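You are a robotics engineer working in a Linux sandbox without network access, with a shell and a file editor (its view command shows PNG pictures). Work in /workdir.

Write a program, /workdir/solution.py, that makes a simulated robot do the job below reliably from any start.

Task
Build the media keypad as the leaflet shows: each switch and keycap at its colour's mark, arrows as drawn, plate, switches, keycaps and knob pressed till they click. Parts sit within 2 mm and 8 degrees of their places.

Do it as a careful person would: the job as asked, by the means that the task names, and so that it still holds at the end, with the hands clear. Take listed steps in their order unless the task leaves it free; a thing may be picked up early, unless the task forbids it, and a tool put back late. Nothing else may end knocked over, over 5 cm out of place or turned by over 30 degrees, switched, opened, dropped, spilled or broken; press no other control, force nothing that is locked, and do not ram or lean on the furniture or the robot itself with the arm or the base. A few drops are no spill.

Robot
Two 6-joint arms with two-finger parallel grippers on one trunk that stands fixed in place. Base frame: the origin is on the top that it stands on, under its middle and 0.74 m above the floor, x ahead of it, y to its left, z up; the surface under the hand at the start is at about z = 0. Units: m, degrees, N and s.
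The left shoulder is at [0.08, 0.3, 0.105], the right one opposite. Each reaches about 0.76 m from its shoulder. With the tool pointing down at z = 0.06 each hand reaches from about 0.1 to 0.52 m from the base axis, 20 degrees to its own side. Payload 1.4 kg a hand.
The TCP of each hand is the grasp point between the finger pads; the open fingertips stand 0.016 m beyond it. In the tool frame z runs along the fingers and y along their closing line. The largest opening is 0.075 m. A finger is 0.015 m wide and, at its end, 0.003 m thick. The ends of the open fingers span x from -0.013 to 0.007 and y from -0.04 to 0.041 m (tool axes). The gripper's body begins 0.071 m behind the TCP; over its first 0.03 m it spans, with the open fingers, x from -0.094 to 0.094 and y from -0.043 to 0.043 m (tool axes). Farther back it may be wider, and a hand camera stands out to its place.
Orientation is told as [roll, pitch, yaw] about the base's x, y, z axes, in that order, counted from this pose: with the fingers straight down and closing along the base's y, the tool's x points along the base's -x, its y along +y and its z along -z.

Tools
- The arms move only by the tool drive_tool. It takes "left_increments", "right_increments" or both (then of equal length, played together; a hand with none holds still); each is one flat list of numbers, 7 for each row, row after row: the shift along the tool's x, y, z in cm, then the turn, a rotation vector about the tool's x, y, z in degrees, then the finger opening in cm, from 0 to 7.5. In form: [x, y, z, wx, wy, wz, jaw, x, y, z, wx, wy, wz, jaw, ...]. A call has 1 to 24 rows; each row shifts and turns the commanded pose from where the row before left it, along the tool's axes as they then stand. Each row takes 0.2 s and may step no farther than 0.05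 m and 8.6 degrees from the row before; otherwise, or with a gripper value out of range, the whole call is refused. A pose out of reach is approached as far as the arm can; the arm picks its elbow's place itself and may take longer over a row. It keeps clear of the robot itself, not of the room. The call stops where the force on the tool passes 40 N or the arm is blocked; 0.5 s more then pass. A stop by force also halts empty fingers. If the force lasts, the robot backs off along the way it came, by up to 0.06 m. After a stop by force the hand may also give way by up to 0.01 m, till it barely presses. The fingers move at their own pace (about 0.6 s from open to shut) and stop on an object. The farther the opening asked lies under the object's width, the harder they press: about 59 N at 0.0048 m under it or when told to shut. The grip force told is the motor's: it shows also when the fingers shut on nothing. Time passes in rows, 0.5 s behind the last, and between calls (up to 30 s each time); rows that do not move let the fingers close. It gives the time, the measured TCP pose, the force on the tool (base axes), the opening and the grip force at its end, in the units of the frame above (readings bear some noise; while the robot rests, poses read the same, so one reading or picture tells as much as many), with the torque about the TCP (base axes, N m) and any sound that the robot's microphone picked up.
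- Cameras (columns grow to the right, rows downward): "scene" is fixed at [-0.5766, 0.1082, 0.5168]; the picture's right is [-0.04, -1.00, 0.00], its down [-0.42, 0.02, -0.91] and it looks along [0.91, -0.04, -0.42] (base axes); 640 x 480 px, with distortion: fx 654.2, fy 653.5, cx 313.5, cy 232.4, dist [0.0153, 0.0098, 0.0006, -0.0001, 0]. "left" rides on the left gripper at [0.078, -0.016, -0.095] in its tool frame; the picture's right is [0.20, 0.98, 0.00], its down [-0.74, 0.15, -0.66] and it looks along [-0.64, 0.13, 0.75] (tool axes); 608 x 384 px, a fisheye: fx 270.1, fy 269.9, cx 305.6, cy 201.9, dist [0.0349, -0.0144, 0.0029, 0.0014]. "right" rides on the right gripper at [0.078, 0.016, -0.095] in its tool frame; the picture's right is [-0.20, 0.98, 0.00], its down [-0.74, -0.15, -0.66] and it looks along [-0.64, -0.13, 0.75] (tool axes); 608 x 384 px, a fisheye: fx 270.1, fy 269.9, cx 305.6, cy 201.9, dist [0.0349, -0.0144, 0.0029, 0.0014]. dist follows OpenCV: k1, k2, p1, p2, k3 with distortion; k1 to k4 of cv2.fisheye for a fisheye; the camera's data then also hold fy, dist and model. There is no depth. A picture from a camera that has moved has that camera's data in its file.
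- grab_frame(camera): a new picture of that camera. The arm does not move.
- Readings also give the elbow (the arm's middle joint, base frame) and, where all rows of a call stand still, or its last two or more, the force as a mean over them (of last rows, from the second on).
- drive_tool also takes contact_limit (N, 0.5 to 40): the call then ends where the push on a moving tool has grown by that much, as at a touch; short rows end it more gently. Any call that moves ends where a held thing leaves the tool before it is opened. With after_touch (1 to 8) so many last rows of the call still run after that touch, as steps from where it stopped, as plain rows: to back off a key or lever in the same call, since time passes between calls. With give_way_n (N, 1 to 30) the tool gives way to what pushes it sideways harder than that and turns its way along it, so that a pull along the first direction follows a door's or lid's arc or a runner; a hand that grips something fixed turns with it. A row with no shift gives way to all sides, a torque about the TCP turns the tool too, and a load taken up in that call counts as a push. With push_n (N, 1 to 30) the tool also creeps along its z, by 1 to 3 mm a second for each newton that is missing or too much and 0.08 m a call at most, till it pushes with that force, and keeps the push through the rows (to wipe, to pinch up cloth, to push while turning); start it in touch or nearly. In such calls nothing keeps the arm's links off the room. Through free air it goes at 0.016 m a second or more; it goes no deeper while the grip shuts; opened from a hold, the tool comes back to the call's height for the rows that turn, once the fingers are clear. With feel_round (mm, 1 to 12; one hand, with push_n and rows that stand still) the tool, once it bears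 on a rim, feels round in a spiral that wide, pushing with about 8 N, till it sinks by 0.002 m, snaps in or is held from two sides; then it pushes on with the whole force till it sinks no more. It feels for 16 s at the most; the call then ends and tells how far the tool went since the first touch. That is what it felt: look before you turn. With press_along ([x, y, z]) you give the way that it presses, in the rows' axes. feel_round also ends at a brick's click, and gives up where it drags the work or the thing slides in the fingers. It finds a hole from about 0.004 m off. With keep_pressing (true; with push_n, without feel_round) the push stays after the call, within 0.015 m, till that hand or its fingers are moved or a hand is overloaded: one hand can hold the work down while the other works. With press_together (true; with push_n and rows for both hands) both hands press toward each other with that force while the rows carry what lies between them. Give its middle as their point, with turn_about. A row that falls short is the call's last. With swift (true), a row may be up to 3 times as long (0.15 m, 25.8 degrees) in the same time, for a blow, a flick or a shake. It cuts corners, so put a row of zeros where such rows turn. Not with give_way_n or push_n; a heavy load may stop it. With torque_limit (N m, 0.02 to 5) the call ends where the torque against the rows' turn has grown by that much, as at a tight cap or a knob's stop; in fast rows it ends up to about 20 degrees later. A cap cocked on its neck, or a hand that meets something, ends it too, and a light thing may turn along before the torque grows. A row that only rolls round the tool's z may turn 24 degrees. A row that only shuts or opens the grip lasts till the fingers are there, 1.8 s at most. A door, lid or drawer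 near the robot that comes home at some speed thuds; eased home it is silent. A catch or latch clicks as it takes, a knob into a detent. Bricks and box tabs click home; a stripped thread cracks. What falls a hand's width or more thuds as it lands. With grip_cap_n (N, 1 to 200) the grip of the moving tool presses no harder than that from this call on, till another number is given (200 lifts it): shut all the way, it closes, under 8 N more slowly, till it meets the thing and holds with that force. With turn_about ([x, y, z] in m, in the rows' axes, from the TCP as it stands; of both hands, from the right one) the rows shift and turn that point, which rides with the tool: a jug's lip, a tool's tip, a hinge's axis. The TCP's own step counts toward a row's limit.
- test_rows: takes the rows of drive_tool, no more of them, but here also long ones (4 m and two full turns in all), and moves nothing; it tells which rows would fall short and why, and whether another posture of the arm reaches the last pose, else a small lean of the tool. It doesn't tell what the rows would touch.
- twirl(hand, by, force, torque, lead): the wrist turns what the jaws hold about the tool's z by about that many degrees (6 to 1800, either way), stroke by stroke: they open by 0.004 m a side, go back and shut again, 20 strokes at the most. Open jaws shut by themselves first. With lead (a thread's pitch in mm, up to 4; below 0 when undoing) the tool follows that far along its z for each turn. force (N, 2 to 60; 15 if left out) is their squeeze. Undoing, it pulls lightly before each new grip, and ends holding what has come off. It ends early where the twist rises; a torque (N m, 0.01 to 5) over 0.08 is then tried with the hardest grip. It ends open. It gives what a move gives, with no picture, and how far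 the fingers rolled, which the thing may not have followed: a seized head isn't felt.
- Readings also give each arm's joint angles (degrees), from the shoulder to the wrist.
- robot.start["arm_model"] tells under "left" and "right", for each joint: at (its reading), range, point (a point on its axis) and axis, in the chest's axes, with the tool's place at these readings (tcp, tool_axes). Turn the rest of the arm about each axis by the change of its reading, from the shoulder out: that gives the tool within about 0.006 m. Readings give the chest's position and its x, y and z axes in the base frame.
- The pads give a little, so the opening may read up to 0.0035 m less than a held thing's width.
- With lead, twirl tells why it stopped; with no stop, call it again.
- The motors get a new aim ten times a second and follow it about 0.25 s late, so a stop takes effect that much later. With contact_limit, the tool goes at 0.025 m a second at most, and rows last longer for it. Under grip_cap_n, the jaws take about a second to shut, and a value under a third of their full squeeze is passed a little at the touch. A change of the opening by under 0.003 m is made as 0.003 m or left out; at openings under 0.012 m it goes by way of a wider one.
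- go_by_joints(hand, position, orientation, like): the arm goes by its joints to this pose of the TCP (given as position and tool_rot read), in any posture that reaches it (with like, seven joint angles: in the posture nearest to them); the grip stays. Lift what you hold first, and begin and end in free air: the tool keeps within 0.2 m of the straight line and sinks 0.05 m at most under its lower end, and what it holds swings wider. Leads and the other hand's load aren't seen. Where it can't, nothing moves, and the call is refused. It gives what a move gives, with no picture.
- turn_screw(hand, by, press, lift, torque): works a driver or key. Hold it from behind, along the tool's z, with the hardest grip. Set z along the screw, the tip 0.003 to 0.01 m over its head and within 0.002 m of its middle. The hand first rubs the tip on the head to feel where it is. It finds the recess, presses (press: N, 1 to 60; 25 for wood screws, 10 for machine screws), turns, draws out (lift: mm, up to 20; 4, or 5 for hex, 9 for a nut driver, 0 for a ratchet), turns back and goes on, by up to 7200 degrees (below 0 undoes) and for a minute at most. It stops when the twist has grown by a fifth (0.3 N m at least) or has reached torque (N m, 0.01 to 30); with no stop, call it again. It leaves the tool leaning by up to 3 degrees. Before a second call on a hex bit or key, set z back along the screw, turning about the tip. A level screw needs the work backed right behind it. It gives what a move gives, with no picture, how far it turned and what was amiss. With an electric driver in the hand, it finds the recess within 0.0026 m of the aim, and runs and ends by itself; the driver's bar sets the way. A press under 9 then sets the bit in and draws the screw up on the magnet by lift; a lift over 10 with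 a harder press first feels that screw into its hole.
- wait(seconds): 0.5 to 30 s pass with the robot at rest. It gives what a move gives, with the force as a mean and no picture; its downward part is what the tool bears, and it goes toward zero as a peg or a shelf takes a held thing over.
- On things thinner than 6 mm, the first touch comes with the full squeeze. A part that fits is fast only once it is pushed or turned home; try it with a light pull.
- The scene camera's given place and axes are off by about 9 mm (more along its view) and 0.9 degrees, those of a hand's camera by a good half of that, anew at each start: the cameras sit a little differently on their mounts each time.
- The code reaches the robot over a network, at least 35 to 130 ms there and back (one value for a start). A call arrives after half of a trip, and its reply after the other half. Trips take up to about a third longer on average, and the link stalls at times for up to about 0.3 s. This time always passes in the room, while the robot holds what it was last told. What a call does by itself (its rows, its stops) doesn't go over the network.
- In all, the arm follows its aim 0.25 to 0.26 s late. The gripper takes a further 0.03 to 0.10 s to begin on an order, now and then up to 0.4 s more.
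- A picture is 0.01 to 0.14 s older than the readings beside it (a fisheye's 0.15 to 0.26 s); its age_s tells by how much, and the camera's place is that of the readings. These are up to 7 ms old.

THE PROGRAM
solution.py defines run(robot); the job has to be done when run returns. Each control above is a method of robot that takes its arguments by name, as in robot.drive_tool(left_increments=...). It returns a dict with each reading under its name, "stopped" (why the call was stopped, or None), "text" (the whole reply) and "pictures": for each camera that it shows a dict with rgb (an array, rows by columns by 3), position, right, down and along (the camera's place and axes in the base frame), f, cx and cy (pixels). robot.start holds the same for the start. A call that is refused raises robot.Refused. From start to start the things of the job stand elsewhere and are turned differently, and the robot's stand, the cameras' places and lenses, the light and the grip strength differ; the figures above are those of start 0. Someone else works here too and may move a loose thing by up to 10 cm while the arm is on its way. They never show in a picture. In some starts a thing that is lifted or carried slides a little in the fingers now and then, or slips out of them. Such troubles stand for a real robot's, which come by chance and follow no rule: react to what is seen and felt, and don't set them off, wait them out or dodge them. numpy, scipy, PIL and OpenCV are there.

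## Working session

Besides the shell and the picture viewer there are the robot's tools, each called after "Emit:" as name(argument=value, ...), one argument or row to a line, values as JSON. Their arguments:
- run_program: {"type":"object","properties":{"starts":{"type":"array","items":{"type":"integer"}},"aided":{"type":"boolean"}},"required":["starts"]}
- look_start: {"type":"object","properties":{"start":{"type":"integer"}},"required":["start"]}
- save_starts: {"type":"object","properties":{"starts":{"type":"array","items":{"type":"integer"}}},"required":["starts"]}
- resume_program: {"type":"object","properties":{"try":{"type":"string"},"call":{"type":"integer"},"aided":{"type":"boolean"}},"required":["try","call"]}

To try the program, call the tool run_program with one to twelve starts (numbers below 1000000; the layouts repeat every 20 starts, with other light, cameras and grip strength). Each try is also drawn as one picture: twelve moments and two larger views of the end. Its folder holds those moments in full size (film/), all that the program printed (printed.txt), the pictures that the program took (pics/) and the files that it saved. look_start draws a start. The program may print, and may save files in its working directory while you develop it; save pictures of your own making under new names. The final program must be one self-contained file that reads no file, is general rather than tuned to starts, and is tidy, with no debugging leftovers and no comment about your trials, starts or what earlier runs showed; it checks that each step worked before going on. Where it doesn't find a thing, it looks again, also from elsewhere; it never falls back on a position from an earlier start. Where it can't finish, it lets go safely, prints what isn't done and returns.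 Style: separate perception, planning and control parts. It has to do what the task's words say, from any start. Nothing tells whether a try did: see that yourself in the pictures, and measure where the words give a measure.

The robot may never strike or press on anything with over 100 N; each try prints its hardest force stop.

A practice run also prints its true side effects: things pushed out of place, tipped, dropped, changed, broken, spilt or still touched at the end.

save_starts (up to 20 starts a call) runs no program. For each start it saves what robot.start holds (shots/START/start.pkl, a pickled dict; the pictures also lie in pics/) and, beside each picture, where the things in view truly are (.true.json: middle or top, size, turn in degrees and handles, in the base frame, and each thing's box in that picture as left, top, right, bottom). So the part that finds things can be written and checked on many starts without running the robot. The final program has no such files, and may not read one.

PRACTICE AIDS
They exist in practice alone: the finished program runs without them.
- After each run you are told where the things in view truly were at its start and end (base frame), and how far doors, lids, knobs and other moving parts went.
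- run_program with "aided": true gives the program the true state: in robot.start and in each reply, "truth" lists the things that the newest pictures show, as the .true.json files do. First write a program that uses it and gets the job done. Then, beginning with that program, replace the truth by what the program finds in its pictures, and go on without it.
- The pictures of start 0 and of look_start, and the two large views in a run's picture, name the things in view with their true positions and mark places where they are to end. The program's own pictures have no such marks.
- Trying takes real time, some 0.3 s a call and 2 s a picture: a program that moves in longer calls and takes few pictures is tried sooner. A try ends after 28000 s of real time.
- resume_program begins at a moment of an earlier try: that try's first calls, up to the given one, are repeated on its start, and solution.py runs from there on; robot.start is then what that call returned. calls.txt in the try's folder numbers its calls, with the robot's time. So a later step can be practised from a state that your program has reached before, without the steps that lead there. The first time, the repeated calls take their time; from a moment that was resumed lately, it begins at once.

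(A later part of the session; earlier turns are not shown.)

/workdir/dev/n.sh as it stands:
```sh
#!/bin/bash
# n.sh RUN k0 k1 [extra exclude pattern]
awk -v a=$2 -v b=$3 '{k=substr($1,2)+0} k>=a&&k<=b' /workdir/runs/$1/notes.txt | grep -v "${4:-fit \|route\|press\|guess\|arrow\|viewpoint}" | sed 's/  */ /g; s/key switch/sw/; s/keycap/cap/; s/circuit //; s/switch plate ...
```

Emit:
run_program(
  starts=[65,67,72,48,85,62,63,64,66,74,75,77],
  aided=true,
)

```text
start 65: the program ran to its end; ended at 996 s after 821 calls; force stops 0; side effects: none; picture: runs/022_start65/film.png
truly, at the start (base frame, m): keypad case middle [0.352, -0.171, 0.012], turned -170.0 degrees; circuit board middle [0.144, -0.01, 0.01], turned 97.0 degrees; switch plate middle [0.378, 0.053, 0.016], turned -102.0 degrees; red key switch middle [0.356, -0.352, 0.009], turned 93.0 degrees; yellow key switch middle [0.208, -0.151, 0.009], turned -159.0 degrees; blue key switch middle [0.3, -0.337, 0.014], turned -90.0 degrees; purple key switch middle [0.148, -0.201, 0.009], turned 84.0 degrees; red keycap middle [0.134, -0.153, 0.006], turned -154.0 degrees; yellow keycap middle [0.158, -0.437, 0.006], turned -117.0 degrees; green keycap middle [0.23, -0.107, 0.006], turned 158.0 degrees; blue keycap middle [0.348, -0.396, 0.006], turned -64.0 degrees; purple keycap middle [0.224, -0.354, 0.006], turned 112.0 degrees; volume knob middle [0.442, -0.306, 0.008], turned 175.0 degrees; switch holder middle [0.3, -0.371, 0.004], turned -90.0 degrees; headphones middle [0.63, 0.284, 0.037], turned -102.0 degrees; plate rest middle [0.378, 0.053, 0.007], turned -102.0 degrees
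truly, at the end (base frame, m): keypad case middle [0.352, -0.171, 0.012], turned -170.0 degrees; circuit board middle [0.351, -0.171, 0.025], turned -170.0 degrees; switch plate middle [0.352, -0.171, 0.019], turned -171.0 degrees; red key switch middle [0.415, -0.16, 0.023], turned 10.0 degrees; yellow key switch middle [0.392, -0.164, 0.023], turned -80.0 degrees; red keycap middle [0.415, -0.16, 0.034], turned -170.0 degrees; yellow keycap middle [0.392, -0.164, 0.034], turned -171.0 degrees; green keycap middle [0.37, -0.168, 0.034], turned -170.0 degrees; blue keycap middle [0.347, -0.171, 0.034], turned -171.0 degrees; purple keycap middle [0.324, -0.175, 0.034], turned -171.0 degrees; volume knob middle [0.294, -0.181, 0.031], turned 98.0 degrees; switch holder middle [0.3, -0.371, 0.004], turned -90.0 degrees; board rest middle [0.23, 0.059, 0.007], turned -90.0 degrees; plate rest middle [0.378, 0.053, 0.007], turned -102.0 degrees; headphones middle [0.63, 0.284, 0.037], turned -102.0 degrees; leaflet middle [0.617, -0.113, 0.133], turned -92.0 degrees
Trying again: the hand does not get down to the green key switch.
Trying again: the hand does not get down to the green key switch.
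Trying again: the green key switch has turned in the fingers.
The keypad is built.
cpu 79 calls 822

start 67: the program ran to its end; ended at 827 s after 689 calls; force stops 0; side effects: none; picture: runs/022_start67/film.png
truly, at the start (base frame, m): keypad case middle [0.413, -0.042, 0.012], turned 115.0 degrees; circuit board middle [0.167, 0.445, 0.01], turned -43.0 degrees; switch plate middle [0.371, 0.341, 0.016], turned -69.0 degrees; red key switch middle [0.381, 0.08, 0.009], turned 136.0 degrees; yellow key switch middle [0.378, 0.146, 0.009], turned -20.0 degrees; green key switch middle [0.228, 0.052, 0.009], turned 36.0 degrees; blue key switch middle [0.163, 0.118, 0.009], turned -136.0 degrees; purple key switch middle [0.26, 0.087, 0.009], turned -84.0 degrees; red keycap middle [0.182, 0.052, 0.006], turned -46.0 degrees; yellow keycap middle [0.19, -0.025, 0.006], turned -96.0 degrees; green keycap middle [0.277, 0.302, 0.006], turned -49.0 degrees; blue keycap middle [0.232, -0.025, 0.006], turned -80.0 degrees; purple keycap middle [0.091, 0.105, 0.006], turned -76.0 degrees; volume knob middle [0.296, 0.164, 0.008], turned -44.0 degrees; plate rest middle [0.371, 0.341, 0.007], turned -69.0 degrees; leaflet middle [0.6, 0.315, 0.133], turned -84.0 degrees
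truly, at the end (base frame, m): keypad case middle [0.413, -0.043, 0.012], turned 115.0 degrees; circuit board middle [0.414, -0.043, 0.025], turned 115.0 degrees; switch plate middle [0.413, -0.043, 0.019], turned 115.0 degrees; red key switch middle [0.441, -0.1, 0.023], turned 24.0 degrees; yellow key switch middle [0.431, -0.08, 0.023], turned -65.0 degrees; green key switch middle [0.421, -0.059, 0.023], turned -155.0 degrees; blue key switch middle [0.411, -0.038, 0.023], turned -155.0 degrees; purple key switch middle [0.401, -0.017, 0.023], turned -156.0 degrees; red keycap middle [0.441, -0.1, 0.034], turned -155.0 degrees; yellow keycap middle [0.431, -0.08, 0.034], turned 115.0 degrees; green keycap middle [0.421, -0.059, 0.034], turned 115.0 degrees; blue keycap middle [0.411, -0.038, 0.034], turned 115.0 degrees; purple keycap middle [0.401, -0.017, 0.034], turned 25.0 degrees; volume knob middle [0.389, 0.01, 0.031], turned -80.0 degrees; plate rest middle [0.371, 0.341, 0.007], turned -69.0 degrees; board rest middle [0.226, 0.533, 0.007], turned -76.0 degrees
Trying again: the yellow key switch does not lie as it did.
The keypad is built.
cpu 52 calls 690

start 72: the program ran to its end; ended at 791 s after 688 calls; force stops 0; side effects: none; picture: runs/022_start72/film.png
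truly, at the start (base frame, m): keypad case middle [0.365, 0.137, 0.012], turned -128.0 degrees; circuit board middle [0.293, 0.293, 0.01], turned -74.0 degrees; switch plate middle [0.537, 0.278, 0.016], turned -152.0 degrees; red key switch middle [0.234, -0.108, 0.009], turned 81.0 degrees; yellow key switch middle [0.239, 0.087, 0.009], turned 153.0 degrees; green key switch middle [0.184, -0.081, 0.009], turned 56.0 degrees; blue key switch middle [0.288, -0.004, 0.009], turned 18.0 degrees; purple key switch middle [0.224, -0.047, 0.009], turned 129.0 degrees; red keycap middle [0.16, 0.079, 0.006], turned 70.0 degrees; yellow keycap middle [0.082, 0.111, 0.006], turned -166.0 degrees; green keycap middle [0.196, 0.115, 0.006], turned 10.0 degrees; purple keycap middle [0.147, 0.147, 0.006], turned -113.0 degrees; volume knob middle [0.351, 0.033, 0.008], turned -113.0 degrees; board rest middle [0.452, 0.339, 0.007], turned -135.0 degrees; computer mouse middle [0.307, -0.386, 0.019], turned -120.0 degrees; plate rest middle [0.537, 0.278, 0.007], turned -152.0 degrees
truly, at the end (base frame, m): keypad case middle [0.365, 0.138, 0.012], turned -128.0 degrees; circuit board middle [0.364, 0.138, 0.025], turned -128.0 degrees; switch plate middle [0.365, 0.138, 0.019], turned -128.0 degrees; purple key switch middle [0.348, 0.115, 0.023], turned 53.0 degrees; red keycap middle [0.404, 0.188, 0.034], turned 53.0 degrees; yellow keycap middle [0.39, 0.17, 0.034], turned -127.0 degrees; green keycap middle [0.376, 0.152, 0.034], turned -127.0 degrees; blue keycap middle [0.362, 0.134, 0.034], turned -128.0 degrees; purple keycap middle [0.348, 0.115, 0.034], turned -37.0 degrees; volume knob middle [0.329, 0.092, 0.031], turned -27.0 degrees; computer mouse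 middle [0.307, -0.386, 0.019], turned -120.0 degrees; board rest middle [0.452, 0.339, 0.007], turned -135.0 degrees; switch holder middle [0.197, -0.015, 0.004], turned -135.0 degrees; plate rest middle [0.538, 0.278, 0.007], turned -152.0 degrees; leaflet middle [0.507, -0.011, 0.133], turned -132.0 degrees
Trying again: the blue key switch has turned in the fingers.
Trying again: the blue key switch has turned in the fingers.
The keypad is built.
cpu 49 calls 689

start 48: the program ran to its end; ended at 792 s after 654 calls; force stops 0; side effects: none; picture: runs/022_start48/film.png
truly, at the start (base frame, m): keypad case middle [0.338, -0.114, 0.012], turned 15.0 degrees; circuit board middle [0.171, 0.061, 0.016], turned 6.0 degrees; switch plate middle [0.366, 0.095, 0.016], turned -83.0 degrees; red key switch middle [0.379, -0.416, 0.014], turned -101.0 degrees; yellow key switch middle [0.302, -0.303, 0.009], turned -97.0 degrees; green key switch middle [0.44, -0.447, 0.009], turned 127.0 degrees; blue key switch middle [0.391, -0.349, 0.014], turned -101.0 degrees; purple key switch middle [0.385, -0.383, 0.014], turned -101.0 degrees; red keycap middle [0.151, -0.228, 0.006], turned 71.0 degrees; yellow keycap middle [0.239, -0.286, 0.006], turned 25.0 degrees; green keycap middle [0.238, -0.193, 0.006], turned 132.0 degrees; blue keycap middle [0.363, -0.537, 0.006], turned 83.0 degrees; purple keycap middle [0.246, -0.416, 0.006], turned -28.0 degrees; volume knob middle [0.398, -0.199, 0.008], turned 101.0 degrees; switch holder middle [0.385, -0.383, 0.004], turned -101.0 degrees; headphones middle [0.63, 0.284, 0.037], turned -102.0 degrees
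truly, at the end (base frame, m): keypad case middle [0.338, -0.114, 0.012], turned 15.0 degrees; circuit board middle [0.337, -0.114, 0.025], turned 15.0 degrees; switch plate middle [0.338, -0.114, 0.019], turned 15.0 degrees; red key switch middle [0.276, -0.13, 0.023], turned -166.0 degrees; yellow key switch middle [0.298, -0.125, 0.023], turned -76.0 degrees; green key switch middle [0.32, -0.119, 0.023], turned 104.0 degrees; blue key switch middle [0.343, -0.113, 0.023], turned 14.0 degrees; purple key switch middle [0.365, -0.107, 0.023], turned -75.0 degrees; red keycap middle [0.276, -0.13, 0.034], turned 14.0 degrees; yellow keycap middle [0.298, -0.125, 0.034], turned 14.0 degrees; green keycap middle [0.32, -0.119, 0.034], turned 14.0 degrees; blue keycap middle [0.343, -0.113, 0.034], turned 15.0 degrees; purple keycap middle [0.365, -0.107, 0.034], turned 15.0 degrees; volume knob middle [0.393, -0.099, 0.031], turned 141.0 degrees; board rest middle [0.258, 0.142, 0.007], turned -77.0 degrees; switch holder middle [0.384, -0.383, 0.004], turned -100.0 degrees
Trying again: the circuit board does not lie as it did.
Trying again: the red keycap does not lie as it did.
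The keypad is built.
cpu 52 calls 655

start 85: the program ran to its end; ended at 1105 s after 927 calls; force stops 0; side effects: none; picture: runs/022_start85/film.png
truly, at the start (base frame, m): keypad case middle [0.352, -0.171, 0.012], turned -170.0 degrees; circuit board middle [0.144, -0.01, 0.01], turned 97.0 degrees; switch plate middle [0.378, 0.053, 0.016], turned -102.0 degrees; red key switch middle [0.356, -0.352, 0.009], turned 93.0 degrees; yellow key switch middle [0.208, -0.151, 0.009], turned -159.0 degrees; green key switch middle [0.14, -0.328, 0.009], turned 170.0 degrees; blue key switch middle [0.3, -0.337, 0.014], turned -90.0 degrees; purple key switch middle [0.148, -0.201, 0.009], turned 84.0 degrees; red keycap middle [0.134, -0.153, 0.006], turned -154.0 degrees; green keycap middle [0.23, -0.107, 0.006], turned 158.0 degrees; blue keycap middle [0.348, -0.396, 0.006], turned -64.0 degrees; purple keycap middle [0.224, -0.354, 0.006], turned 112.0 degrees; volume knob middle [0.442, -0.306, 0.008], turned 175.0 degrees; switch holder middle [0.3, -0.371, 0.004], turned -90.0 degrees; headphones middle [0.63, 0.284, 0.037], turned -102.0 degrees; plate rest middle [0.378, 0.053, 0.007], turned -102.0 degrees
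truly, at the end (base frame, m): keypad case middle [0.351, -0.171, 0.012], turned -170.0 degrees; circuit board middle [0.351, -0.171, 0.025], turned -170.0 degrees; switch plate middle [0.351, -0.171, 0.019], turned -170.0 degrees; yellow key switch middle [0.392, -0.164, 0.023], turned 99.0 degrees; purple key switch middle [0.324, -0.175, 0.023], turned 99.0 degrees; red keycap middle [0.414, -0.16, 0.034], turned -171.0 degrees; yellow keycap middle [0.392, -0.164, 0.034], turned -171.0 degrees; green keycap middle [0.369, -0.167, 0.034], turned -171.0 degrees; blue keycap middle [0.346, -0.171, 0.034], turned -171.0 degrees; purple keycap middle [0.324, -0.175, 0.034], turned 100.0 degrees; volume knob middle [0.294, -0.181, 0.031], turned 139.0 degrees; switch holder middle [0.299, -0.371, 0.004], turned -89.0 degrees; board rest middle [0.23, 0.059, 0.007], turned -90.0 degrees; plate rest middle [0.378, 0.053, 0.007], turned -102.0 degrees; headphones middle [0.63, 0.284, 0.037], turned -102.0 degrees; leaflet middle [0.617, -0.113, 0.133], turned -92.0 degrees
Trying again: the hand does not get down to the green key switch.
Trying again: the green key switch does not go in.
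Trying again: the volume knob has turned in the fingers.
Trying again: the volume knob has turned in the fingers.
The keypad is built.
cpu 75 calls 928

start 62: the program ran to its end; ended at 867 s after 759 calls; force stops 0; side effects: none; picture: runs/022_start62/film.png
truly, at the start (base frame, m): keypad case middle [0.318, 0.135, 0.012], turned -65.0 degrees; circuit board middle [0.336, 0.31, 0.012], turned 143.0 degrees; switch plate middle [0.504, 0.28, 0.016], turned -135.0 degrees; red key switch middle [0.22, -0.182, 0.009], turned -47.0 degrees; yellow key switch middle [0.19, 0.129, 0.009], turned 38.0 degrees; green key switch middle [0.104, -0.149, 0.009], turned -38.0 degrees; blue key switch middle [0.137, 0.055, 0.009], turned 112.0 degrees; purple key switch middle [0.306, 0.026, 0.009], turned 98.0 degrees; yellow keycap middle [0.168, 0.022, 0.006], turned -165.0 degrees; green keycap middle [0.127, 0.258, 0.006], turned 11.0 degrees; blue keycap middle [0.015, -0.137, 0.006], turned -109.0 degrees; purple keycap middle [0.067, -0.031, 0.006], turned -131.0 degrees; volume knob middle [0.268, -0.078, 0.008], turned -50.0 degrees; board rest middle [0.428, 0.339, 0.007], turned -105.0 degrees; plate rest middle [0.504, 0.28, 0.007], turned -135.0 degrees; computer mouse middle [0.272, -0.421, 0.019], turned -120.0 degrees
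truly, at the end (base frame, m): keypad case middle [0.318, 0.135, 0.012], turned -65.0 degrees; circuit board middle [0.318, 0.134, 0.025], turned -65.0 degrees; switch plate middle [0.318, 0.135, 0.019], turned -65.0 degrees; red key switch middle [0.291, 0.193, 0.023], turned 114.0 degrees; blue key switch middle [0.32, 0.13, 0.023], turned 25.0 degrees; purple key switch middle [0.33, 0.109, 0.023], turned 24.0 degrees; red keycap middle [0.291, 0.193, 0.034], turned 25.0 degrees; yellow keycap middle [0.301, 0.172, 0.034], turned -65.0 degrees; green keycap middle [0.311, 0.151, 0.034], turned -65.0 degrees; blue keycap middle [0.32, 0.13, 0.034], turned -67.0 degrees; purple keycap middle [0.33, 0.109, 0.034], turned -156.0 degrees; volume knob middle [0.342, 0.081, 0.031], turned 53.0 degrees; computer mouse middle [0.272, -0.421, 0.019], turned -120.0 degrees; board rest middle [0.428, 0.339, 0.007], turned -105.0 degrees; switch holder middle [0.162, -0.05, 0.004], turned -135.0 degrees; plate rest middle [0.504, 0.28, 0.007], turned -135.0 degrees
Trying again: the red key switch does not lie as it did.
Trying again: the purple keycap has turned in the fingers.
The keypad is built.
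cpu 57 calls 760

start 63: the program ran to its end; ended at 817 s after 714 calls; force stops 0; side effects: none; picture: runs/022_start63/film.png
truly, at the start (base frame, m): keypad case middle [0.298, 0.229, 0.012], turned -25.0 degrees; circuit board middle [0.537, 0.144, 0.01], turned 40.0 degrees; switch plate middle [0.507, 0.231, 0.016], turned -129.0 degrees; red key switch middle [0.173, -0.039, 0.014], turned -135.0 degrees; yellow key switch middle [0.38, 0.054, 0.009], turned 91.0 degrees; green key switch middle [0.205, -0.105, 0.009], turned 176.0 degrees; blue key switch middle [0.256, -0.023, 0.009], turned 44.0 degrees; purple key switch middle [0.197, -0.015, 0.014], turned -135.0 degrees; red keycap middle [0.176, 0.186, 0.006], turned -136.0 degrees; yellow keycap middle [0.108, -0.045, 0.006], turned -146.0 degrees; green keycap middle [0.287, 0.008, 0.006], turned 21.0 degrees; blue keycap middle [0.032, -0.097, 0.006], turned 142.0 degrees; purple keycap middle [0.215, 0.136, 0.006], turned -179.0 degrees; volume knob middle [0.429, 0.039, 0.008], turned 17.0 degrees; board rest middle [0.452, 0.339, 0.007], turned -135.0 degrees; computer mouse middle [0.307, -0.386, 0.019], turned -120.0 degrees
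truly, at the end (base frame, m): keypad case middle [0.298, 0.229, 0.012], turned -25.0 degrees; circuit board middle [0.298, 0.229, 0.025], turned -25.0 degrees; switch plate middle [0.298, 0.229, 0.019], turned -25.0 degrees; red key switch middle [0.24, 0.256, 0.023], turned -115.0 degrees; red keycap middle [0.24, 0.256, 0.034], turned -115.0 degrees; yellow keycap middle [0.261, 0.246, 0.034], turned -23.0 degrees; green keycap middle [0.282, 0.237, 0.034], turned -24.0 degrees; blue keycap middle [0.303, 0.227, 0.034], turned -25.0 degrees; purple keycap middle [0.324, 0.217, 0.034], turned 155.0 degrees; volume knob middle [0.35, 0.204, 0.031], turned 117.0 degrees; computer mouse middle [0.307, -0.386, 0.019], turned -120.0 degrees; board rest middle [0.452, 0.339, 0.007], turned -135.0 degrees; switch holder middle [0.196, -0.014, 0.004], turned -135.0 degrees; plate rest middle [0.507, 0.231, 0.007], turned -129.0 degrees
Trying again: there is no way to bring the blue keycap to its place.
The keypad is built.
cpu 56 calls 715

start 64: the program ran to its end; ended at 809 s after 693 calls; force stops 0; side effects: none; picture: runs/022_start64/film.png
truly, at the start (base frame, m): keypad case middle [0.385, 0.205, 0.012], turned 134.0 degrees; circuit board middle [0.335, 0.335, 0.01], turned -175.0 degrees; switch plate middle [0.358, 0.474, 0.016], turned -76.0 degrees; red key switch middle [0.358, 0.08, 0.009], turned -97.0 degrees; yellow key switch middle [0.188, 0.248, 0.009], turned -153.0 degrees; green key switch middle [0.393, 0.008, 0.009], turned -172.0 degrees; blue key switch middle [0.296, 0.041, 0.014], turned -89.0 degrees; purple key switch middle [0.297, 0.007, 0.014], turned -89.0 degrees; red keycap middle [0.161, 0.194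, 0.006], turned 107.0 degrees; yellow keycap middle [0.175, -0.03, 0.006], turned -123.0 degrees; green keycap middle [0.097, 0.145, 0.006], turned 100.0 degrees; blue keycap middle [0.121, 0.05, 0.006], turned -105.0 degrees; purple keycap middle [0.275, 0.15, 0.006], turned 51.0 degrees; volume knob middle [0.428, 0.07, 0.008], turned 34.0 degrees; plate rest middle [0.358, 0.474, 0.007], turned -76.0 degrees; leaflet middle [0.626, 0.204, 0.133], turned -88.0 degrees
truly, at the end (base frame, m): keypad case middle [0.385, 0.205, 0.012], turned 134.0 degrees; circuit board middle [0.385, 0.205, 0.025], turned 134.0 degrees; switch plate middle [0.385, 0.205, 0.019], turned 135.0 degrees; red key switch middle [0.43, 0.159, 0.023], turned -135.0 degrees; yellow key switch middle [0.414, 0.176, 0.023], turned 135.0 degrees; green key switch middle [0.398, 0.192, 0.023], turned -136.0 degrees; blue key switch middle [0.382, 0.208, 0.023], turned -45.0 degrees; purple key switch middle [0.365, 0.225, 0.023], turned -45.0 degrees; red keycap middle [0.43, 0.159, 0.034], turned -45.0 degrees; yellow keycap middle [0.414, 0.176, 0.034], turned 135.0 degrees; green keycap middle [0.398, 0.192, 0.034], turned 135.0 degrees; blue keycap middle [0.382, 0.208, 0.034], turned 134.0 degrees; purple keycap middle [0.365, 0.225, 0.034], turned 135.0 degrees; volume knob middle [0.344, 0.246, 0.031], turned 116.0 degrees; board rest middle [0.23, 0.459, 0.007], turned -90.0 degrees; plate rest middle [0.358, 0.474, 0.007], turned -76.0 degrees
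The keypad is built.
cpu 53 calls 694

start 66: the program ran to its end; ended at 684 s after 622 calls; force stops 0; side effects: none; picture: runs/022_start66/film.png
truly, at the start (base frame, m): keypad case middle [0.389, 0.093, 0.012], turned 117.0 degrees; circuit board middle [0.221, 0.238, 0.01], turned 118.0 degrees; switch plate middle [0.514, 0.241, 0.016], turned -99.0 degrees; red key switch middle [0.209, 0.064, 0.009], turned 0.0 degrees; yellow key switch middle [0.295, 0.076, 0.009], turned -154.0 degrees; green key switch middle [0.151, -0.137, 0.009], turned -128.0 degrees; blue key switch middle [0.219, -0.006, 0.014], turned -134.0 degrees; purple key switch middle [0.195, -0.03, 0.014], turned -134.0 degrees; red keycap middle [0.107, 0.1, 0.006], turned -49.0 degrees; yellow keycap middle [0.264, -0.068, 0.006], turned 133.0 degrees; green keycap middle [0.103, 0.166, 0.006], turned 173.0 degrees; blue keycap middle [0.082, -0.093, 0.006], turned -165.0 degrees; purple keycap middle [0.173, 0.134, 0.006], turned 129.0 degrees; volume knob middle [0.339, -0.038, 0.008], turned -18.0 degrees; board rest middle [0.416, 0.303, 0.007], turned -135.0 degrees; plate rest middle [0.514, 0.241, 0.007], turned -99.0 degrees
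truly, at the end (base frame, m): keypad case middle [0.389, 0.093, 0.012], turned 117.0 degrees; circuit board middle [0.389, 0.093, 0.025], turned 117.0 degrees; switch plate middle [0.389, 0.093, 0.019], turned 117.0 degrees; red key switch middle [0.419, 0.036, 0.023], turned -152.0 degrees; yellow key switch middle [0.408, 0.057, 0.023], turned 117.0 degrees; green key switch middle [0.397, 0.077, 0.023], turned -64.0 degrees; blue key switch middle [0.387, 0.098, 0.023], turned 118.0 degrees; purple key switch middle [0.376, 0.118, 0.023], turned -152.0 degrees; red keycap middle [0.419, 0.036, 0.034], turned -152.0 degrees; yellow keycap middle [0.408, 0.057, 0.034], turned 117.0 degrees; green keycap middle [0.397, 0.077, 0.034], turned 117.0 degrees; blue keycap middle [0.387, 0.098, 0.034], turned 117.0 degrees; purple keycap middle [0.376, 0.118, 0.034], turned 117.0 degrees; volume knob middle [0.362, 0.145, 0.031], turned 62.0 degrees; computer mouse middle [0.272, -0.421, 0.019], turned -120.0 degrees; board rest middle [0.416, 0.303, 0.007], turned -135.0 degrees
The keypad is built.
cpu 45 calls 623

start 74: the program ran to its end; ended at 1150 s after 1013 calls; force stops 0; side effects: none; picture: runs/022_start74/film.png
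truly, at the start (base frame, m): keypad case middle [0.254, 0.052, 0.012], turned -174.0 degrees; circuit board middle [0.251, 0.199, 0.02], turned 88.0 degrees; switch plate middle [0.308, 0.268, 0.016], turned -79.0 degrees; red key switch middle [0.356, -0.239, 0.014], turned -98.0 degrees; yellow key switch middle [0.371, -0.138, 0.014], turned -98.0 degrees; green key switch middle [0.179, -0.302, 0.009], turned 79.0 degrees; blue key switch middle [0.182, -0.032, 0.009], turned 18.0 degrees; purple key switch middle [0.361, -0.205, 0.014], turned -98.0 degrees; red keycap middle [0.249, -0.129, 0.006], turned -17.0 degrees; yellow keycap middle [0.163, -0.184, 0.006], turned -105.0 degrees; green keycap middle [0.305, -0.157, 0.006], turned 15.0 degrees; blue keycap middle [0.365, -0.357, 0.006], turned 163.0 degrees; purple keycap middle [0.244, -0.196, 0.006], turned -128.0 degrees; volume knob middle [0.247, -0.028, 0.008], turned 63.0 degrees; plate rest middle [0.308, 0.268, 0.007], turned -79.0 degrees; switch holder middle [0.361, -0.205, 0.004], turned -98.0 degrees
truly, at the end (base frame, m): keypad case middle [0.254, 0.052, 0.012], turned -174.0 degrees; circuit board middle [0.253, 0.052, 0.025], turned -174.0 degrees; switch plate middle [0.254, 0.052, 0.019], turned -174.0 degrees; red key switch middle [0.318, 0.059, 0.023], turned -84.0 degrees; yellow key switch middle [0.295, 0.056, 0.023], turned -174.0 degrees; green key switch middle [0.272, 0.054, 0.023], turned 96.0 degrees; blue key switch middle [0.249, 0.051, 0.023], turned -85.0 degrees; purple key switch middle [0.226, 0.049, 0.023], turned 6.0 degrees; red keycap middle [0.318, 0.059, 0.034], turned 6.0 degrees; yellow keycap middle [0.295, 0.056, 0.034], turned -174.0 degrees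; green keycap middle [0.272, 0.054, 0.034], turned -174.0 degrees; blue keycap middle [0.249, 0.051, 0.034], turned -175.0 degrees; purple keycap middle [0.226, 0.049, 0.034], turned 96.0 degrees; volume knob middle [0.196, 0.046, 0.031], turned -131.0 degrees; board rest middle [0.219, 0.251, 0.007], turned -79.0 degrees; plate rest middle [0.308, 0.268, 0.007], turned -79.0 degrees
Trying again: the green key switch has turned in the fingers.
Trying again: something lies where the part was to be set down.
Trying again: something lies where the part was to be set down.
Trying again: something lies where the part was to be set down.
Trying again: something lies where the part was to be set down.
The keypad is built.
cpu 76 calls 1014

start 75: the program ran to its end; ended at 776 s after 649 calls; force stops 0; side effects: none; picture: runs/022_start75/film.png
truly, at the start (base frame, m): keypad case middle [0.29, -0.115, 0.012], turned -42.0 degrees; circuit board middle [0.204, -0.146, 0.01], turned -39.0 degrees; switch plate middle [0.226, 0.107, 0.016], turned -29.0 degrees; red key switch middle [0.484, -0.114, 0.009], turned -129.0 degrees; yellow key switch middle [0.355, -0.047, 0.009], turned -153.0 degrees; green key switch middle [0.523, -0.31, 0.014], turned -45.0 degrees; blue key switch middle [0.457, -0.031, 0.009], turned -75.0 degrees; purple key switch middle [0.474, -0.262, 0.014], turned -45.0 degrees; red keycap middle [0.336, -0.319, 0.006], turned 50.0 degrees; yellow keycap middle [0.363, -0.392, 0.006], turned 106.0 degrees; green keycap middle [0.39, -0.245, 0.006], turned 151.0 degrees; blue keycap middle [0.409, -0.443, 0.006], turned -15.0 degrees; purple keycap middle [0.377, -0.338, 0.006], turned 113.0 degrees; volume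 knob middle [0.371, 0.01, 0.008], turned -160.0 degrees; switch holder middle [0.474, -0.262, 0.004], turned -45.0 degrees; headphones middle [0.245, 0.434, 0.037], turned -57.0 degrees
truly, at the end (base frame, m): keypad case middle [0.29, -0.115, 0.012], turned -42.0 degrees; circuit board middle [0.289, -0.115, 0.025], turned -42.0 degrees; switch plate middle [0.29, -0.115, 0.019], turned -42.0 degrees; red key switch middle [0.242, -0.073, 0.023], turned 48.0 degrees; yellow key switch middle [0.259, -0.088, 0.023], turned -131.0 degrees; green key switch middle [0.276, -0.103, 0.023], turned 138.0 degrees; blue key switch middle [0.293, -0.119, 0.023], turned 138.0 degrees; purple key switch middle [0.311, -0.134, 0.023], turned -42.0 degrees; red keycap middle [0.242, -0.073, 0.034], turned -42.0 degrees; yellow keycap middle [0.259, -0.088, 0.034], turned -43.0 degrees; green keycap middle [0.276, -0.103, 0.034], turned -42.0 degrees; blue keycap middle [0.293, -0.119, 0.034], turned -42.0 degrees; purple keycap middle [0.311, -0.134, 0.034], turned -132.0 degrees; volume knob middle [0.332, -0.154, 0.031], turned -138.0 degrees; headphones middle [0.245, 0.434, 0.037], turned -57.0 degrees; plate rest middle [0.226, 0.107, 0.007], turned -29.0 degrees
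Trying again: the red key switch does not lie as it did.
The keypad is built.
cpu 41 calls 650

start 77: the program ran to its end; ended at 784 s after 670 calls; force stops 0; side effects: none; picture: runs/022_start77/film.png
truly, at the start (base frame, m): keypad case middle [0.427, 0.112, 0.012], turned 92.0 degrees; circuit board middle [0.115, 0.019, 0.018], turned 107.0 degrees; switch plate middle [0.362, 0.341, 0.016], turned -62.0 degrees; red key switch middle [0.411, -0.169, 0.009], turned 84.0 degrees; yellow key switch middle [0.275, 0.15, 0.009], turned -98.0 degrees; green key switch middle [0.369, -0.196, 0.009], turned -33.0 degrees; blue key switch middle [0.364, 0.05, 0.009], turned 165.0 degrees; purple key switch middle [0.366, 0.002, 0.009], turned 97.0 degrees; red keycap middle [0.107, -0.013, 0.006], turned 113.0 degrees; yellow keycap middle [0.358, -0.129, 0.006], turned 17.0 degrees; green keycap middle [0.301, 0.116, 0.006], turned 93.0 degrees; blue keycap middle [0.203, -0.203, 0.006], turned -88.0 degrees; purple keycap middle [0.193, -0.065, 0.006], turned -154.0 degrees; volume knob middle [0.422, -0.038, 0.008], turned 105.0 degrees; plate rest middle [0.362, 0.341, 0.007], turned -62.0 degrees; leaflet middle [0.579, 0.194, 0.133], turned -93.0 degrees
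truly, at the end (base frame, m): keypad case middle [0.427, 0.112, 0.012], turned 92.0 degrees; circuit board middle [0.427, 0.113, 0.025], turned 92.0 degrees; switch plate middle [0.427, 0.112, 0.019], turned 92.0 degrees; red key switch middle [0.429, 0.048, 0.023], turned 90.0 degrees; yellow key switch middle [0.429, 0.071, 0.023], turned -89.0 degrees; green key switch middle [0.428, 0.094, 0.023], turned 93.0 degrees; blue key switch middle [0.427, 0.117, 0.023], turned -89.0 degrees; purple key switch middle [0.427, 0.14, 0.023], turned 91.0 degrees; red keycap middle [0.429, 0.048, 0.034], turned 2.0 degrees; yellow keycap middle [0.429, 0.071, 0.034], turned 91.0 degrees; green keycap middle [0.428, 0.094, 0.034], turned 92.0 degrees; blue keycap middle [0.427, 0.117, 0.034], turned 91.0 degrees; purple keycap middle [0.427, 0.14, 0.034], turned -88.0 degrees; volume knob middle [0.425, 0.171, 0.031], turned -13.0 degrees; board rest middle [0.23, 0.359, 0.007], turned -90.0 degrees; plate rest middle [0.362, 0.341, 0.007], turned -62.0 degrees
Trying again: the green keycap does not lie as it did.
The keypad is built.
cpu 52 calls 671
```

```bash
cd /workdir; rm -rf src_022; cp -r src src_022; python dev/st.py 022 | cut -c1-200; for r in 65 85; do echo == $r; grep "green key switch" runs/022_start$r/notes.txt | grep -v "fit \|guess" | sed 's/  */ /g; s/green key switch/gs/' | cut -c1-140 | head -24; done
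```

```text
board held mean [-0.4 -0.  -0.1  0.   0.2  0.1] sd [0.7 0.2 0.6 1.  0.6 0.2] z range -1.2 1.2
   tries [(1, 12)] seated sd [0.4 0.6 0.8 0.8 0.5 0.3]
   last 12 z pct [0.  0.3 1.2 1.5 2.6] xy-offset rms [0.7 0.5]
plate held mean [-0.1  0.  -0.5  0.  -0.1  0. ] sd [0.3 0.  0.4 0.3 0.2 0.2] z range -1.0 0.3
   tries [(1, 12), (2, 1)] seated sd [0.6 0.8 0.9 0.7 0.6 0.2]
   last 13 z pct [0.2 1.1 2.1 4.4 5.3] xy-offset rms [0.7 0.5]
   miss 1 z pct [5.8 5.8 5.8 5.8 5.8] xy-offset rms [0.1 0.1]
sw held mean [-0.7 -0.   0.2  0.  -1.6 -0.1] sd [0.8 0.3 0.8 1.3 2.  0.5] z range -2.2 3.2
   tries [(0, 2), (1, 52), (2, 7), (3, 1), (12, 1)] seated sd [0.4 0.4 0.9 0.9 1.  0.5]
   last 61 z pct [-0.5  0.3  0.9  1.5  3. ] xy-offset rms [0.6 0.5]
   miss 20 z pct [1.8 3.  4.3 5.4 5.6] xy-offset rms [0.8 0.8]
cap held mean [ 0.2 -0.  -0.4  0.1  1.5 -0. ] sd [0.6 0.1 0.5 0.5 1.  0.3] z range -1.6 0.9
   tries [(1, 60)] seated sd [0.7 0.3 0.8 0.7 0.9 0.5]
   last 60 z pct [-0.6 -0.1  0.6  1.1  2.8] xy-offset rms [0.8 0.3]
knob held mean [ 0.1 -0.1 -0.1  0.3  0.9 -0. ] sd [0.5 0.2 0.5 0.9 1.  0.1] z range -1.1 0.8
   tries [(1, 9), (2, 2), (4, 1)] seated sd [0.5 0.5 0.8 2.1 2.6 2.8]
   last 12 z pct [1.1 1.3 2.1 3.6 5.1] xy-offset rms [1.4 1. ]
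   miss 5 z pct [11.4 11.9 13.7 14.1 14.1] xy-offset rms [0.9 0.6]
== 65
[337 461] FOUND gs [ 139.7 -330.7 -1.4] yaw -8 tilt 2 | true [ 140. -328. 9.] yaw 170 tilt 0
[337 461] leg gs right cost 57.17 33.82 tilt 45.0 to [160. -40. 0.] STOPOVER
[356 486] HITCH the hand does not get down to the gs
[356 486] leg gs right cost 60.77 42.67 tilt 45.0 to [ 368.97 -169.32 14.26] SEAT
[375 508] HITCH the hand does not get down to the gs
[375 508] leg gs right cost 61.91 43.2 tilt 30.0 to [ 369.01 -169.31 14.23] SEAT
[391 526] GRIP gs 18.9 [-0.44 0.18 0.22]
[394 529] HELD gs 18.9 [-1.4 0.1 0.5 -0.7 -2. 0.5]
[394 529] leg gs right cost 18.96 0.0 tilt 32.05 to [ 369.05 -169.32 14.23] SEAT
[408 546] HITCH the gs has turned in the fingers
[408 546] leg gs right cost 33.15 0.0 tilt 30.43 to [300. 0. 0.] STOPOVER
[420 561] leg gs right cost 0.85 0.0 tilt 0.0 to [ 369.16 -169.64 14.4 ] SEAT
[434 580] GRIP gs 14.1 [0.19 0.6 0.16]
[437 582] HELD gs 14.1 [-1.1 -0.8 -0. 4.2 -1.2 -0.6]
[437 582] leg gs right cost 1.36 0.0 tilt 4.36 to [ 369.14 -169.54 14.38] SEAT
[452 600] TRY gs [0. 0.] True [ 0.6 0.1 0.9 0. -0.9 0. ] F [-1.7 -0.2 1.3]
[460 607] SEATED gs (True, True) [-0.2 0.1 0.2 0.9 0.6 0.4] [ 369. -168. 23.] yaw 99 tilt 0
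== 85
[135 219] FOUND gs [ 136.6 -328.6 -0.4] yaw 78 tilt 1 | true [ 140. -328. 9.] yaw 170 tilt 0
[328 439] leg gs right cost 46.78 28.56 tilt 45.0 to [ 367.55 -169.92 14.67] SEAT
[347 462] HITCH the hand does not get down to the gs
[347 462] leg gs right cost 57.42 38.88 tilt 30.0 to [ 367.75 -169.86 14.65] SEAT
[363 483] GRIP gs 18.8 [0.44 0.2 0.08]
[366 485] HELD gs 18.8 [ 0.1 0.6 0.8 -2.7 1.1 -1.2]
[366 485] leg gs right cost 48.26 0.0 tilt 29.08 to [ 372.2 -167.57 14.75] SEAT
[380 506] TRY gs [0. 0.] False [-0.4 0.2 3.8 -0.3 -0.5 0.2] F [-3.3 -0.3 6.3]
[387 514] TRY gs [0. 0.] True [-0. 0.8 2.1 1.2 -0.9 0. ] F [-2.2 -0.7 2.7]
[401 530] TRY gs [0.9 0. ] False [-0.4 1.4 4.6 -0.2 -0.8 -0.2] F [-4.3 -2.1 4.1]
[413 543] TRY gs [0. 0.9] False [-2.5 1.3 5. 1.6 0.8 -0.2] F [-2.6 -0.2 3. ]
[424 556] TRY gs [-0.9 0. ] False [ 0.1 1.8 3.4 0.9 -1.1 -0. ] F [-2.6 0.6 4.8]
[436 569] TRY gs [-0. -0.9] False [-0.2 1.6 3.6 1.8 0.2 -0.1] F [-1.4 0.1 4.6]
[446 580] TRY gs [1.4 0. ] False [-0.8 2.2 6.2 1.3 0. 0.1] F [-3.2 -0.5 4.8]
[454 589] TRY gs [0.7 1.2] False [-4. 1.2 7. 1.9 0.5 0.2] F [-0.2 -0.9 3.7]
[472 610] TRY gs [-0.7 1.2] False [-2.7 1.1 6.4 2.1 1.2 -0.4] F [-2.2 -0.8 5.2]
[480 618] TRY gs [-1.4 0. ] False [-1.6 0.3 6.9 2.2 -0.3 0. ] F [-3.9 -0.3 6.6]
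[485 624] TRY gs [-0.7 -1.2] False [0. 1.2 3.8 2.7 0.2 0.3] F [-3.2 -1.1 5. ]
[492 630] TRY gs [ 0.7 -1.2] False [ 0. 1.3 4.1 0.7 -0.7 0.3] F [-3.1 -0.5 4.6]
[498 637] HITCH the gs does not go in
[498 637] leg gs right cost 32.07 0.0 tilt 27.69 to [300. 0. 0.] STOPOVER
[510 652] leg gs right cost 0.86 0.0 tilt 0.0 to [ 370.31 -169.62 14.89] SEAT
[522 668] GRIP gs 14.3 [-0.3 -0.08 -0.58]
[525 671] HELD gs 14.3 [-0.5 -0.2 -0.4 0.7 -1.4 0.4]
```

```bash
cd /workdir; echo == 74; grep "green key switch\|HITCH" runs/022_start74/notes.txt | grep -v "fit \|guess" | sed 's/  */ /g; s/green key switch/gs/' | cut -c1-140 | head -50; echo == 63; grep "blue keycap\|HITCH" runs/022_start63/notes.txt | grep -v "fit \|guess\|arrow" | sed 's/  */ /g' | cut -c1-150 | head -14
```

```text
== 74
[317 371] FOUND gs [ 179.2 -300.4 -2.7] yaw 79 tilt 1 | true [ 179. -302. 9.] yaw 79 tilt 0
[317 371] leg gs right cost 9.35 8.27 tilt 0.0 to [271.2 53.49 16.04] SEAT
[331 386] GRIP gs 14.4 [ 0.74 -0.21 -0.48]
[334 388] HELD gs 14.4 [-0.1 -0.9 -1.2 4.7 -1.4 -1.2]
[334 388] leg gs right cost 19.91 0.0 tilt 4.94 to [350. 0. 0.] STOPOVER
[345 404] FOUND gs [347.1 -0.3 3.4] yaw 30 tilt 29 | true [351. 1. 8.] yaw -62 tilt 31
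[345 404] leg gs left cost 2.79 1.16 tilt 15.0 to [270.99 54. 16.55] SEAT
[364 430] GRIP gs 14.4 [ 0.83 -0.19 0.59]
[367 432] HELD gs 14.4 [-4.5 0.9 3.2 -0.2 -6.2 -0.7]
[367 432] leg gs left cost 3.55 0.0 tilt 21.18 to [271.5 53.7 15.76] SEAT
[372 439] HITCH the gs has turned in the fingers
[372 439] leg gs left cost 3.0 0.0 tilt 14.72 to [274.79 52.9 15.01] SEAT
[386 457] TRY gs [0. 0.] True [ 0.5 -0.1 3.2 -0.2 -0. 0.2] F [-1.2 0.6 2.4]
[402 473] TRY gs [0. 0.] True [ 0.3 -0.5 1.8 -0.9 -0.2 -0.3] F [-1.5 1. 0.4]
[414 486] TRY gs [0.9 0. ] False [ 1.7 -0.2 4.4 -1. 0.5 0.2] F [1.4 0.1 2.6]
[428 500] TRY gs [0. 0.9] False [-0.6 1.3 5.4 -0.7 -1. -0.3] F [ 0.4 -0.2 3.2]
[449 522] TRY gs [-0.9 0. ] False [-0.8 -0.2 5.5 -0.8 -0.9 -0.3] F [-0.6 0.4 3.2]
[461 533] TRY gs [-0. -0.9] True [ 0.3 -0.5 3. -0.4 -0.5 0.2] F [-1. 0.1 2. ]
[484 556] TRY gs [1.4 0. ] False [ 0.9 -0. 3.8 -0.8 0. -0.2] F [0.5 1.1 3.5]
[490 562] TRY gs [0.7 1.2] False [ 0.9 1.5 4.6 -0.5 -0.3 -0.2] F [-1.1 1.5 2.4]
[503 576] TRY gs [-0.7 1.2] False [-0.9 1.4 4.7 -0.7 -0.5 -0.2] F [-1.3 1.3 2.8]
[515 587] TRY gs [-1.4 0. ] False [-1.2 -0.1 5.4 -0.6 -1.3 -0.1] F [-0.5 0. 3. ]
[524 596] TRY gs [-0.7 -1.2] False [-1.4 -0.4 5.4 -0.5 -0.7 0. ] F [-0.4 0.2 3.2]
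[535 607] TRY gs [ 0.7 -1.2] True [ 0.5 -0.5 3. -0.3 -0. 0. ] F [ 0.6 -1.1 1. ]
[548 619] SEATED gs (True, False) [ 0.9 -0. 4.2 0.6 -1.2 -0.3] [271. 54. 24.] yaw 96 tilt 0
[548 619] leg gs left cost 0.91 0.0 tilt 0.0 to [270.41 53.17 15.22] SEAT
[563 635] GRIP gs 13.3 [ 0. -0.19 -0.55]
[566 637] HELD gs 13.3 [-0.6 0.1 -0.1 -0.4 -1. -0.2]
[566 637] leg gs left cost 0.93 0.0 tilt 1.06 to [271.53 53.05 14.97] SEAT
[580 652] TRY gs [0. 0.] True [ 0.8 -0.7 1.2 -0.7 -1.9 0.2] F [-0.5 0.6 2.7]
[587 658] SEATED gs (True, True) [ 0. -0.1 1. -0.2 0.8 0.6] [272. 54. 23.] yaw 96 tilt 0
[744 829] HITCH something lies where the part was to be set down
[748 835] HITCH something lies where the part was to be set down
[825 930] HITCH something lies where the part was to be set down
[830 940] HITCH something lies where the part was to be set down
== 63
[380 465] FOUND blue keycap [ 31.7 -91.3 10.5] yaw -130 tilt 103 | true [ 32. -97. 6.] yaw 142 tilt 0
[566 656] leg blue keycap left cost 173.96 0.01 tilt 105.0 to [300. 50. 8.98] STOPOVER
[566 656] HITCH there is no way to bring the blue keycap to its place
[570 663] FOUND blue keycap [ 24.1 -87.3 2. ] yaw 141 tilt 0 | true [ 32. -97. 6.] yaw 142 tilt 0
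[570 663] leg blue keycap left cost 19.45 0.03 tilt 0.0 to [300. 0. 0.] STOPOVER
[583 677] GRIP blue keycap 17.2 [-0.75 1.23 -0.3 ]
[586 679] HELD blue keycap 17.2 [-0.7 -0. -0.7 0.1 1.3 0.2]
[586 679] leg blue keycap left cost 21.17 0.0 tilt 1.33 to [300. 0. 0.] STOPOVER
[597 694] leg blue keycap left cost 1.42 0.0 tilt 0.0 to [302.15 231.1 31. ] SEAT
[616 717] GRIP blue keycap 17.2 [ 0.6 -1.1 -0.52]
[619 719] HELD blue keycap 17.2 [ 0.7 0.1 -1.3 -0.7 2.4 0. ]
[619 719] leg blue keycap left cost 3.28 0.0 tilt 2.48 to [302.71 231.27 30.96] SEAT
[632 733] TRY blue keycap [0. 0.] True [-0.7 -0.3 -0. -0.3 1.1 0.1] F [-0.9 0. 3.1]
[640 740] SEATED blue keycap (True, True) [-0.6 0. 0.5 1.1 -0.1 0.4] [303. 227. 34.] yaw -25 tilt 0
```

```bash
cd /workdir; python dev/sw.py 022 knob all | cut -c1-170; k=$(grep "HELD volume knob" runs/022_start85/notes.txt | head -1 | sed 's/^\[\([0-9]*\).*/\1/'); dev/n.sh 022_start85 $k $((k+110)) "route\|press\|guess\|arrow\|viewpoint\|fit keypad\|fit.*cap\|fit.*sw" | head -50
```

```text
[884 1056] fit volume knob len 60 sup 1.00 like 0.00 m 1.0 
[884 1056] HELD volume knob 20.7 [-0.3 0.2 0.8 0.2 1.9 0. ]
[884 1056] leg volume knob right cost 1.91 0.0 tilt 1.91 to [ 293.05 -182.21 24.49] SEAT
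[888 1062] fit volume knob len 55 sup 0.77 like 0.00 m 1.5 
[888 1062] fit volume knob len 55 sup 0.86 like 0.00 m 0.9 r0.13
[891 1064] fit volume knob len 60 sup 0.88 like 0.00 m 1.5 
[894 1066] fit volume knob len 48 sup 0.57 like 0.00 m 13.6 
[894 1066] fit volume knob len 58 sup 0.51 like 0.00 m 3.1 r0.13
[894 1066] fit volume knob len 60 sup 0.50 like 0.00 m 9.0 r0.20
[894 1066] fit volume knob len 39 sup 0.98 like 0.00 m 2.4 r0.20
[894 1066] HITCH the volume knob has turned in the fingers
[894 1066] leg volume knob right cost 2.72 0.0 tilt 11.41 to [ 293.06 -182.08 24.47] SEAT
[899 1072] fit volume knob len 55 sup 1.00 like 0.00 m 8.5 
[899 1072] HITCH the volume knob has turned in the fingers
[899 1072] leg volume knob right cost 7.14 0.0 tilt 5.09 to [ 293.07 -182.05 24.43] SEAT
[903 1078] fit volume knob len 64 sup 1.00 like 0.00 m 1.1 
[906 1080] fit volume knob len 59 sup 0.95 like 0.00 m 2.7 
[909 1082] fit volume knob len 54 sup 0.82 like 0.00 m 3.1 
[909 1082] fit volume knob len 50 sup 0.80 like 0.00 m 2.9 r0.13
[917 1093] TRY volume knob [0. 0.] True [ 1.3 0.4 2.1 0.9 -1.6 -0. ] F [-1.5 -0.9 3.7]
[920 1096] TEXT None heard: snap
[926 1101] fit volume knob len 121 sup 0.83 like 0.00 m 2.1 
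[926 1101] SEATED volume knob (True, True) [-0.2 -0.4 0.9 0.6 0.1 0.4] [ 294. -181. 31.] yaw 139 tilt 0
```

```bash
cd /workdir; cat dev/sw.py | head -20; for r in runs/022_*; do echo -n "$(basename $r | cut -c10-) "; grep "HELD volume\|TRY volume\|SEATED volume" $r/notes.txt | sed 's/  */ /g; s/volume knob//; s/^\[\([0-9]*\) [0-9]*\]/\1/; s/F \[.*//; s/) \(\[[^]]*\]\).*/) \1/' | tr '\n' '|' | cut -c1-420; echo; done
```

```text
"""one line per insertion: python sw.py RUN kind"""
import sys,re,glob,numpy as np
vec=lambda s:[np.array(x.split(),float) for x in re.findall(r'\[([^\[\]]*)\]',s)[1:]]
f1=lambda v:' '.join('%.1f'%x for x in v)
for f in sorted(glob.glob(f'/workdir/runs/{sys.argv[1]}_start*/notes.txt')):
    cur=None
    for l in open(f):
        if ' GRIP ' in l:
            if cur and sys.argv[2] in cur[0] and (len(sys.argv)>3 or not (len(cur)==6 and 'True, True' in cur[-1])): print(f.split('/')[-2][-2:],*cur)
            cur=[l[:5]+' '.join(l.split()[3:6]),'gz%.1f'%vec(l)[0][2]]
        if not cur: continue
        if ' HELD ' in l: v=vec(l)[0]; cur.append('H(%s)'%f1(v[[0,2,4]]))
        if ' leg ' in l and cur[-1].startswith('H('): cur[-1]+=' t%.0f'%float(l.split('tilt')[1].split()[0])+(' STOP' if 'STOPOVER' in l else '')
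        if ' TRY ' in l: cur.append('T(%s)'%f1(vec(l)[1][:3]))
        if ' press ' in l:
            p='p%.0f%s'%(float(l.split()[3]),'!' if l.split()[-1]!='0' else '')
            if cur[-1].startswith('p'): cur[-1]=p
            else: cur.append(p)
        if ' SEATED ' in l: cur.append(re.search(r'\(.*\)',l)[0]+l.split('yaw')[-1].split('tilt')[-1].rstrip())
        if ' HITCH ' in l: cur.append('HITCH')
48 631 HELD  20.8 [-0.1 -0. -0.4 0.2 2.9 0.1]|644 TRY  [0. 0.] True [-1.8 -0.4 1.6 0.2 1.8 0.1] |653 SEATED  (True, True) [ 0.2 -0. 1.8 -5.1 -5.6 7.7]|

62 702 HELD  20.8 [ 0.5 -0.4 -0.4 2.8 0.7 -0.1]|720 TRY  [0. 0.] False [ 0.7 0.4 13.7 -0.7 -0.3 0. ] |731 TRY  [0. 0.] False [ 0.4 0.9 14.1 0.2 0.5 -0.1] |737 TRY  [0.9 0. ] False [-0.4 0.6 14. 0.2 -0.3 0.1] |749 TRY  [0. 0.9] True [-2. -1.2 5.1 -0.7 1.5 -0.2] |758 SEATED  (True, True) [-0.9 0.1 2. -0.9 5.9 7. ]|

63 691 HELD  20.5 [ 0.5 -0.1 0.3 0.8 1.2 -0. ]|704 TRY  [0. 0.] True [-1.6 -0.7 1.1 -0.9 2.5 0.2] |713 SEATED  (True, True) [-0.5 -0.3 0.8 -4.9 2. -0.1]|

64 664 HELD  20.6 [-0.2 -0.1 -0.1 0.1 0.4 -0.1]|676 TRY  [0. 0.] False [-0.3 -0.7 12.7 0.6 -1.4 -0.3] |682 TRY  [0. 0.] True [ 1.7 0.6 2.8 1. -2.7 -0. ] |692 SEATED  (True, True) [-0. 0.5 1.1 0.5 -0.6 0.2]|

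65 792 HELD  21.0 [ 0. 0.1 -0. -0.5 1.5 -0. ]|811 TRY  [0. 0.] True [ 1.1 0.4 1.6 0.8 -2.1 -0. ] |820 SEATED  (True, True) [ 0.2 -1.2 2.6 0.7 -0.5 0.7]|

66 600 HELD  20.8 [-0.1 -0.2 -0.6 0.8 0.9 0. ]|612 TRY  [0. 0.] True [ 1.7 1.1 2.3 0.5 -2.1 -0.1] |621 SEATED  (True, True) [ 0.3 0.5 2.2 -1.4 1. -0.1]|

67 649 HELD  20.4 [-0.1 -0.1 0.2 -0. -0.9 -0.1]|667 TRY  [0. 0.] False [-1.1 -0.3 11.4 0.2 -0.1 -0.2] |679 TRY  [0. 0.] True [ 1.8 0.6 1.8 0.5 -1.9 -0.1] |688 SEATED  (True, True) [-1.4 0.4 2.5 -0.4 0.8 -1.1]|

72 659 HELD  20.6 [ 0.9 0. 0.1 -0.1 0.5 0. ]|678 TRY  [0. 0.] True [-0. -1.6 1.3 -1.9 0.5 0. ] |687 SEATED  (True, True) [ 0.4 0.2 0.8 -3.3 -2.6 -0.4]|

74 986 HELD  20.3 [-0.3 0.1 0.3 -0.7 1.3 0.1]|1001 TRY  [0. 0.] True [ 0.1 -0.5 2.1 -1.2 -0.2 -0.1] |1011 SEATED  (True, True) [ 0.2 -0.2 1.7 1.2 -0.7 0.2]|

75 627 HELD  20.8 [-0.4 0.1 -0.3 -0.7 0.5 0. ]|639 TRY  [0. 0.] True [-0.5 -1. 2.1 -1.8 0.6 0. ] |648 SEATED  (True, True) [-0.4 0.1 1. -1.9 -0.5 0.1]|

77 642 HELD  20.5 [ 1.3 -0.3 -1.1 0.9 -0.7 -0. ]|659 TRY  [0. 0.] True [-0.2 0.7 3.7 1.4 -0. 0. ] |669 SEATED  (True, True) [-0.1 -0.7 3.6 -3.7 1.8 -0.3]|

85 884 HELD  20.7 [-0.3 0.2 0.8 0.2 1.9 0. ]|917 TRY  [0. 0.] True [ 1.3 0.4 2.1 0.9 -1.6 -0. ] |926 SEATED  (True, True) [-0.2 -0.4 0.9 0.6 0.1 0.4]|
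```

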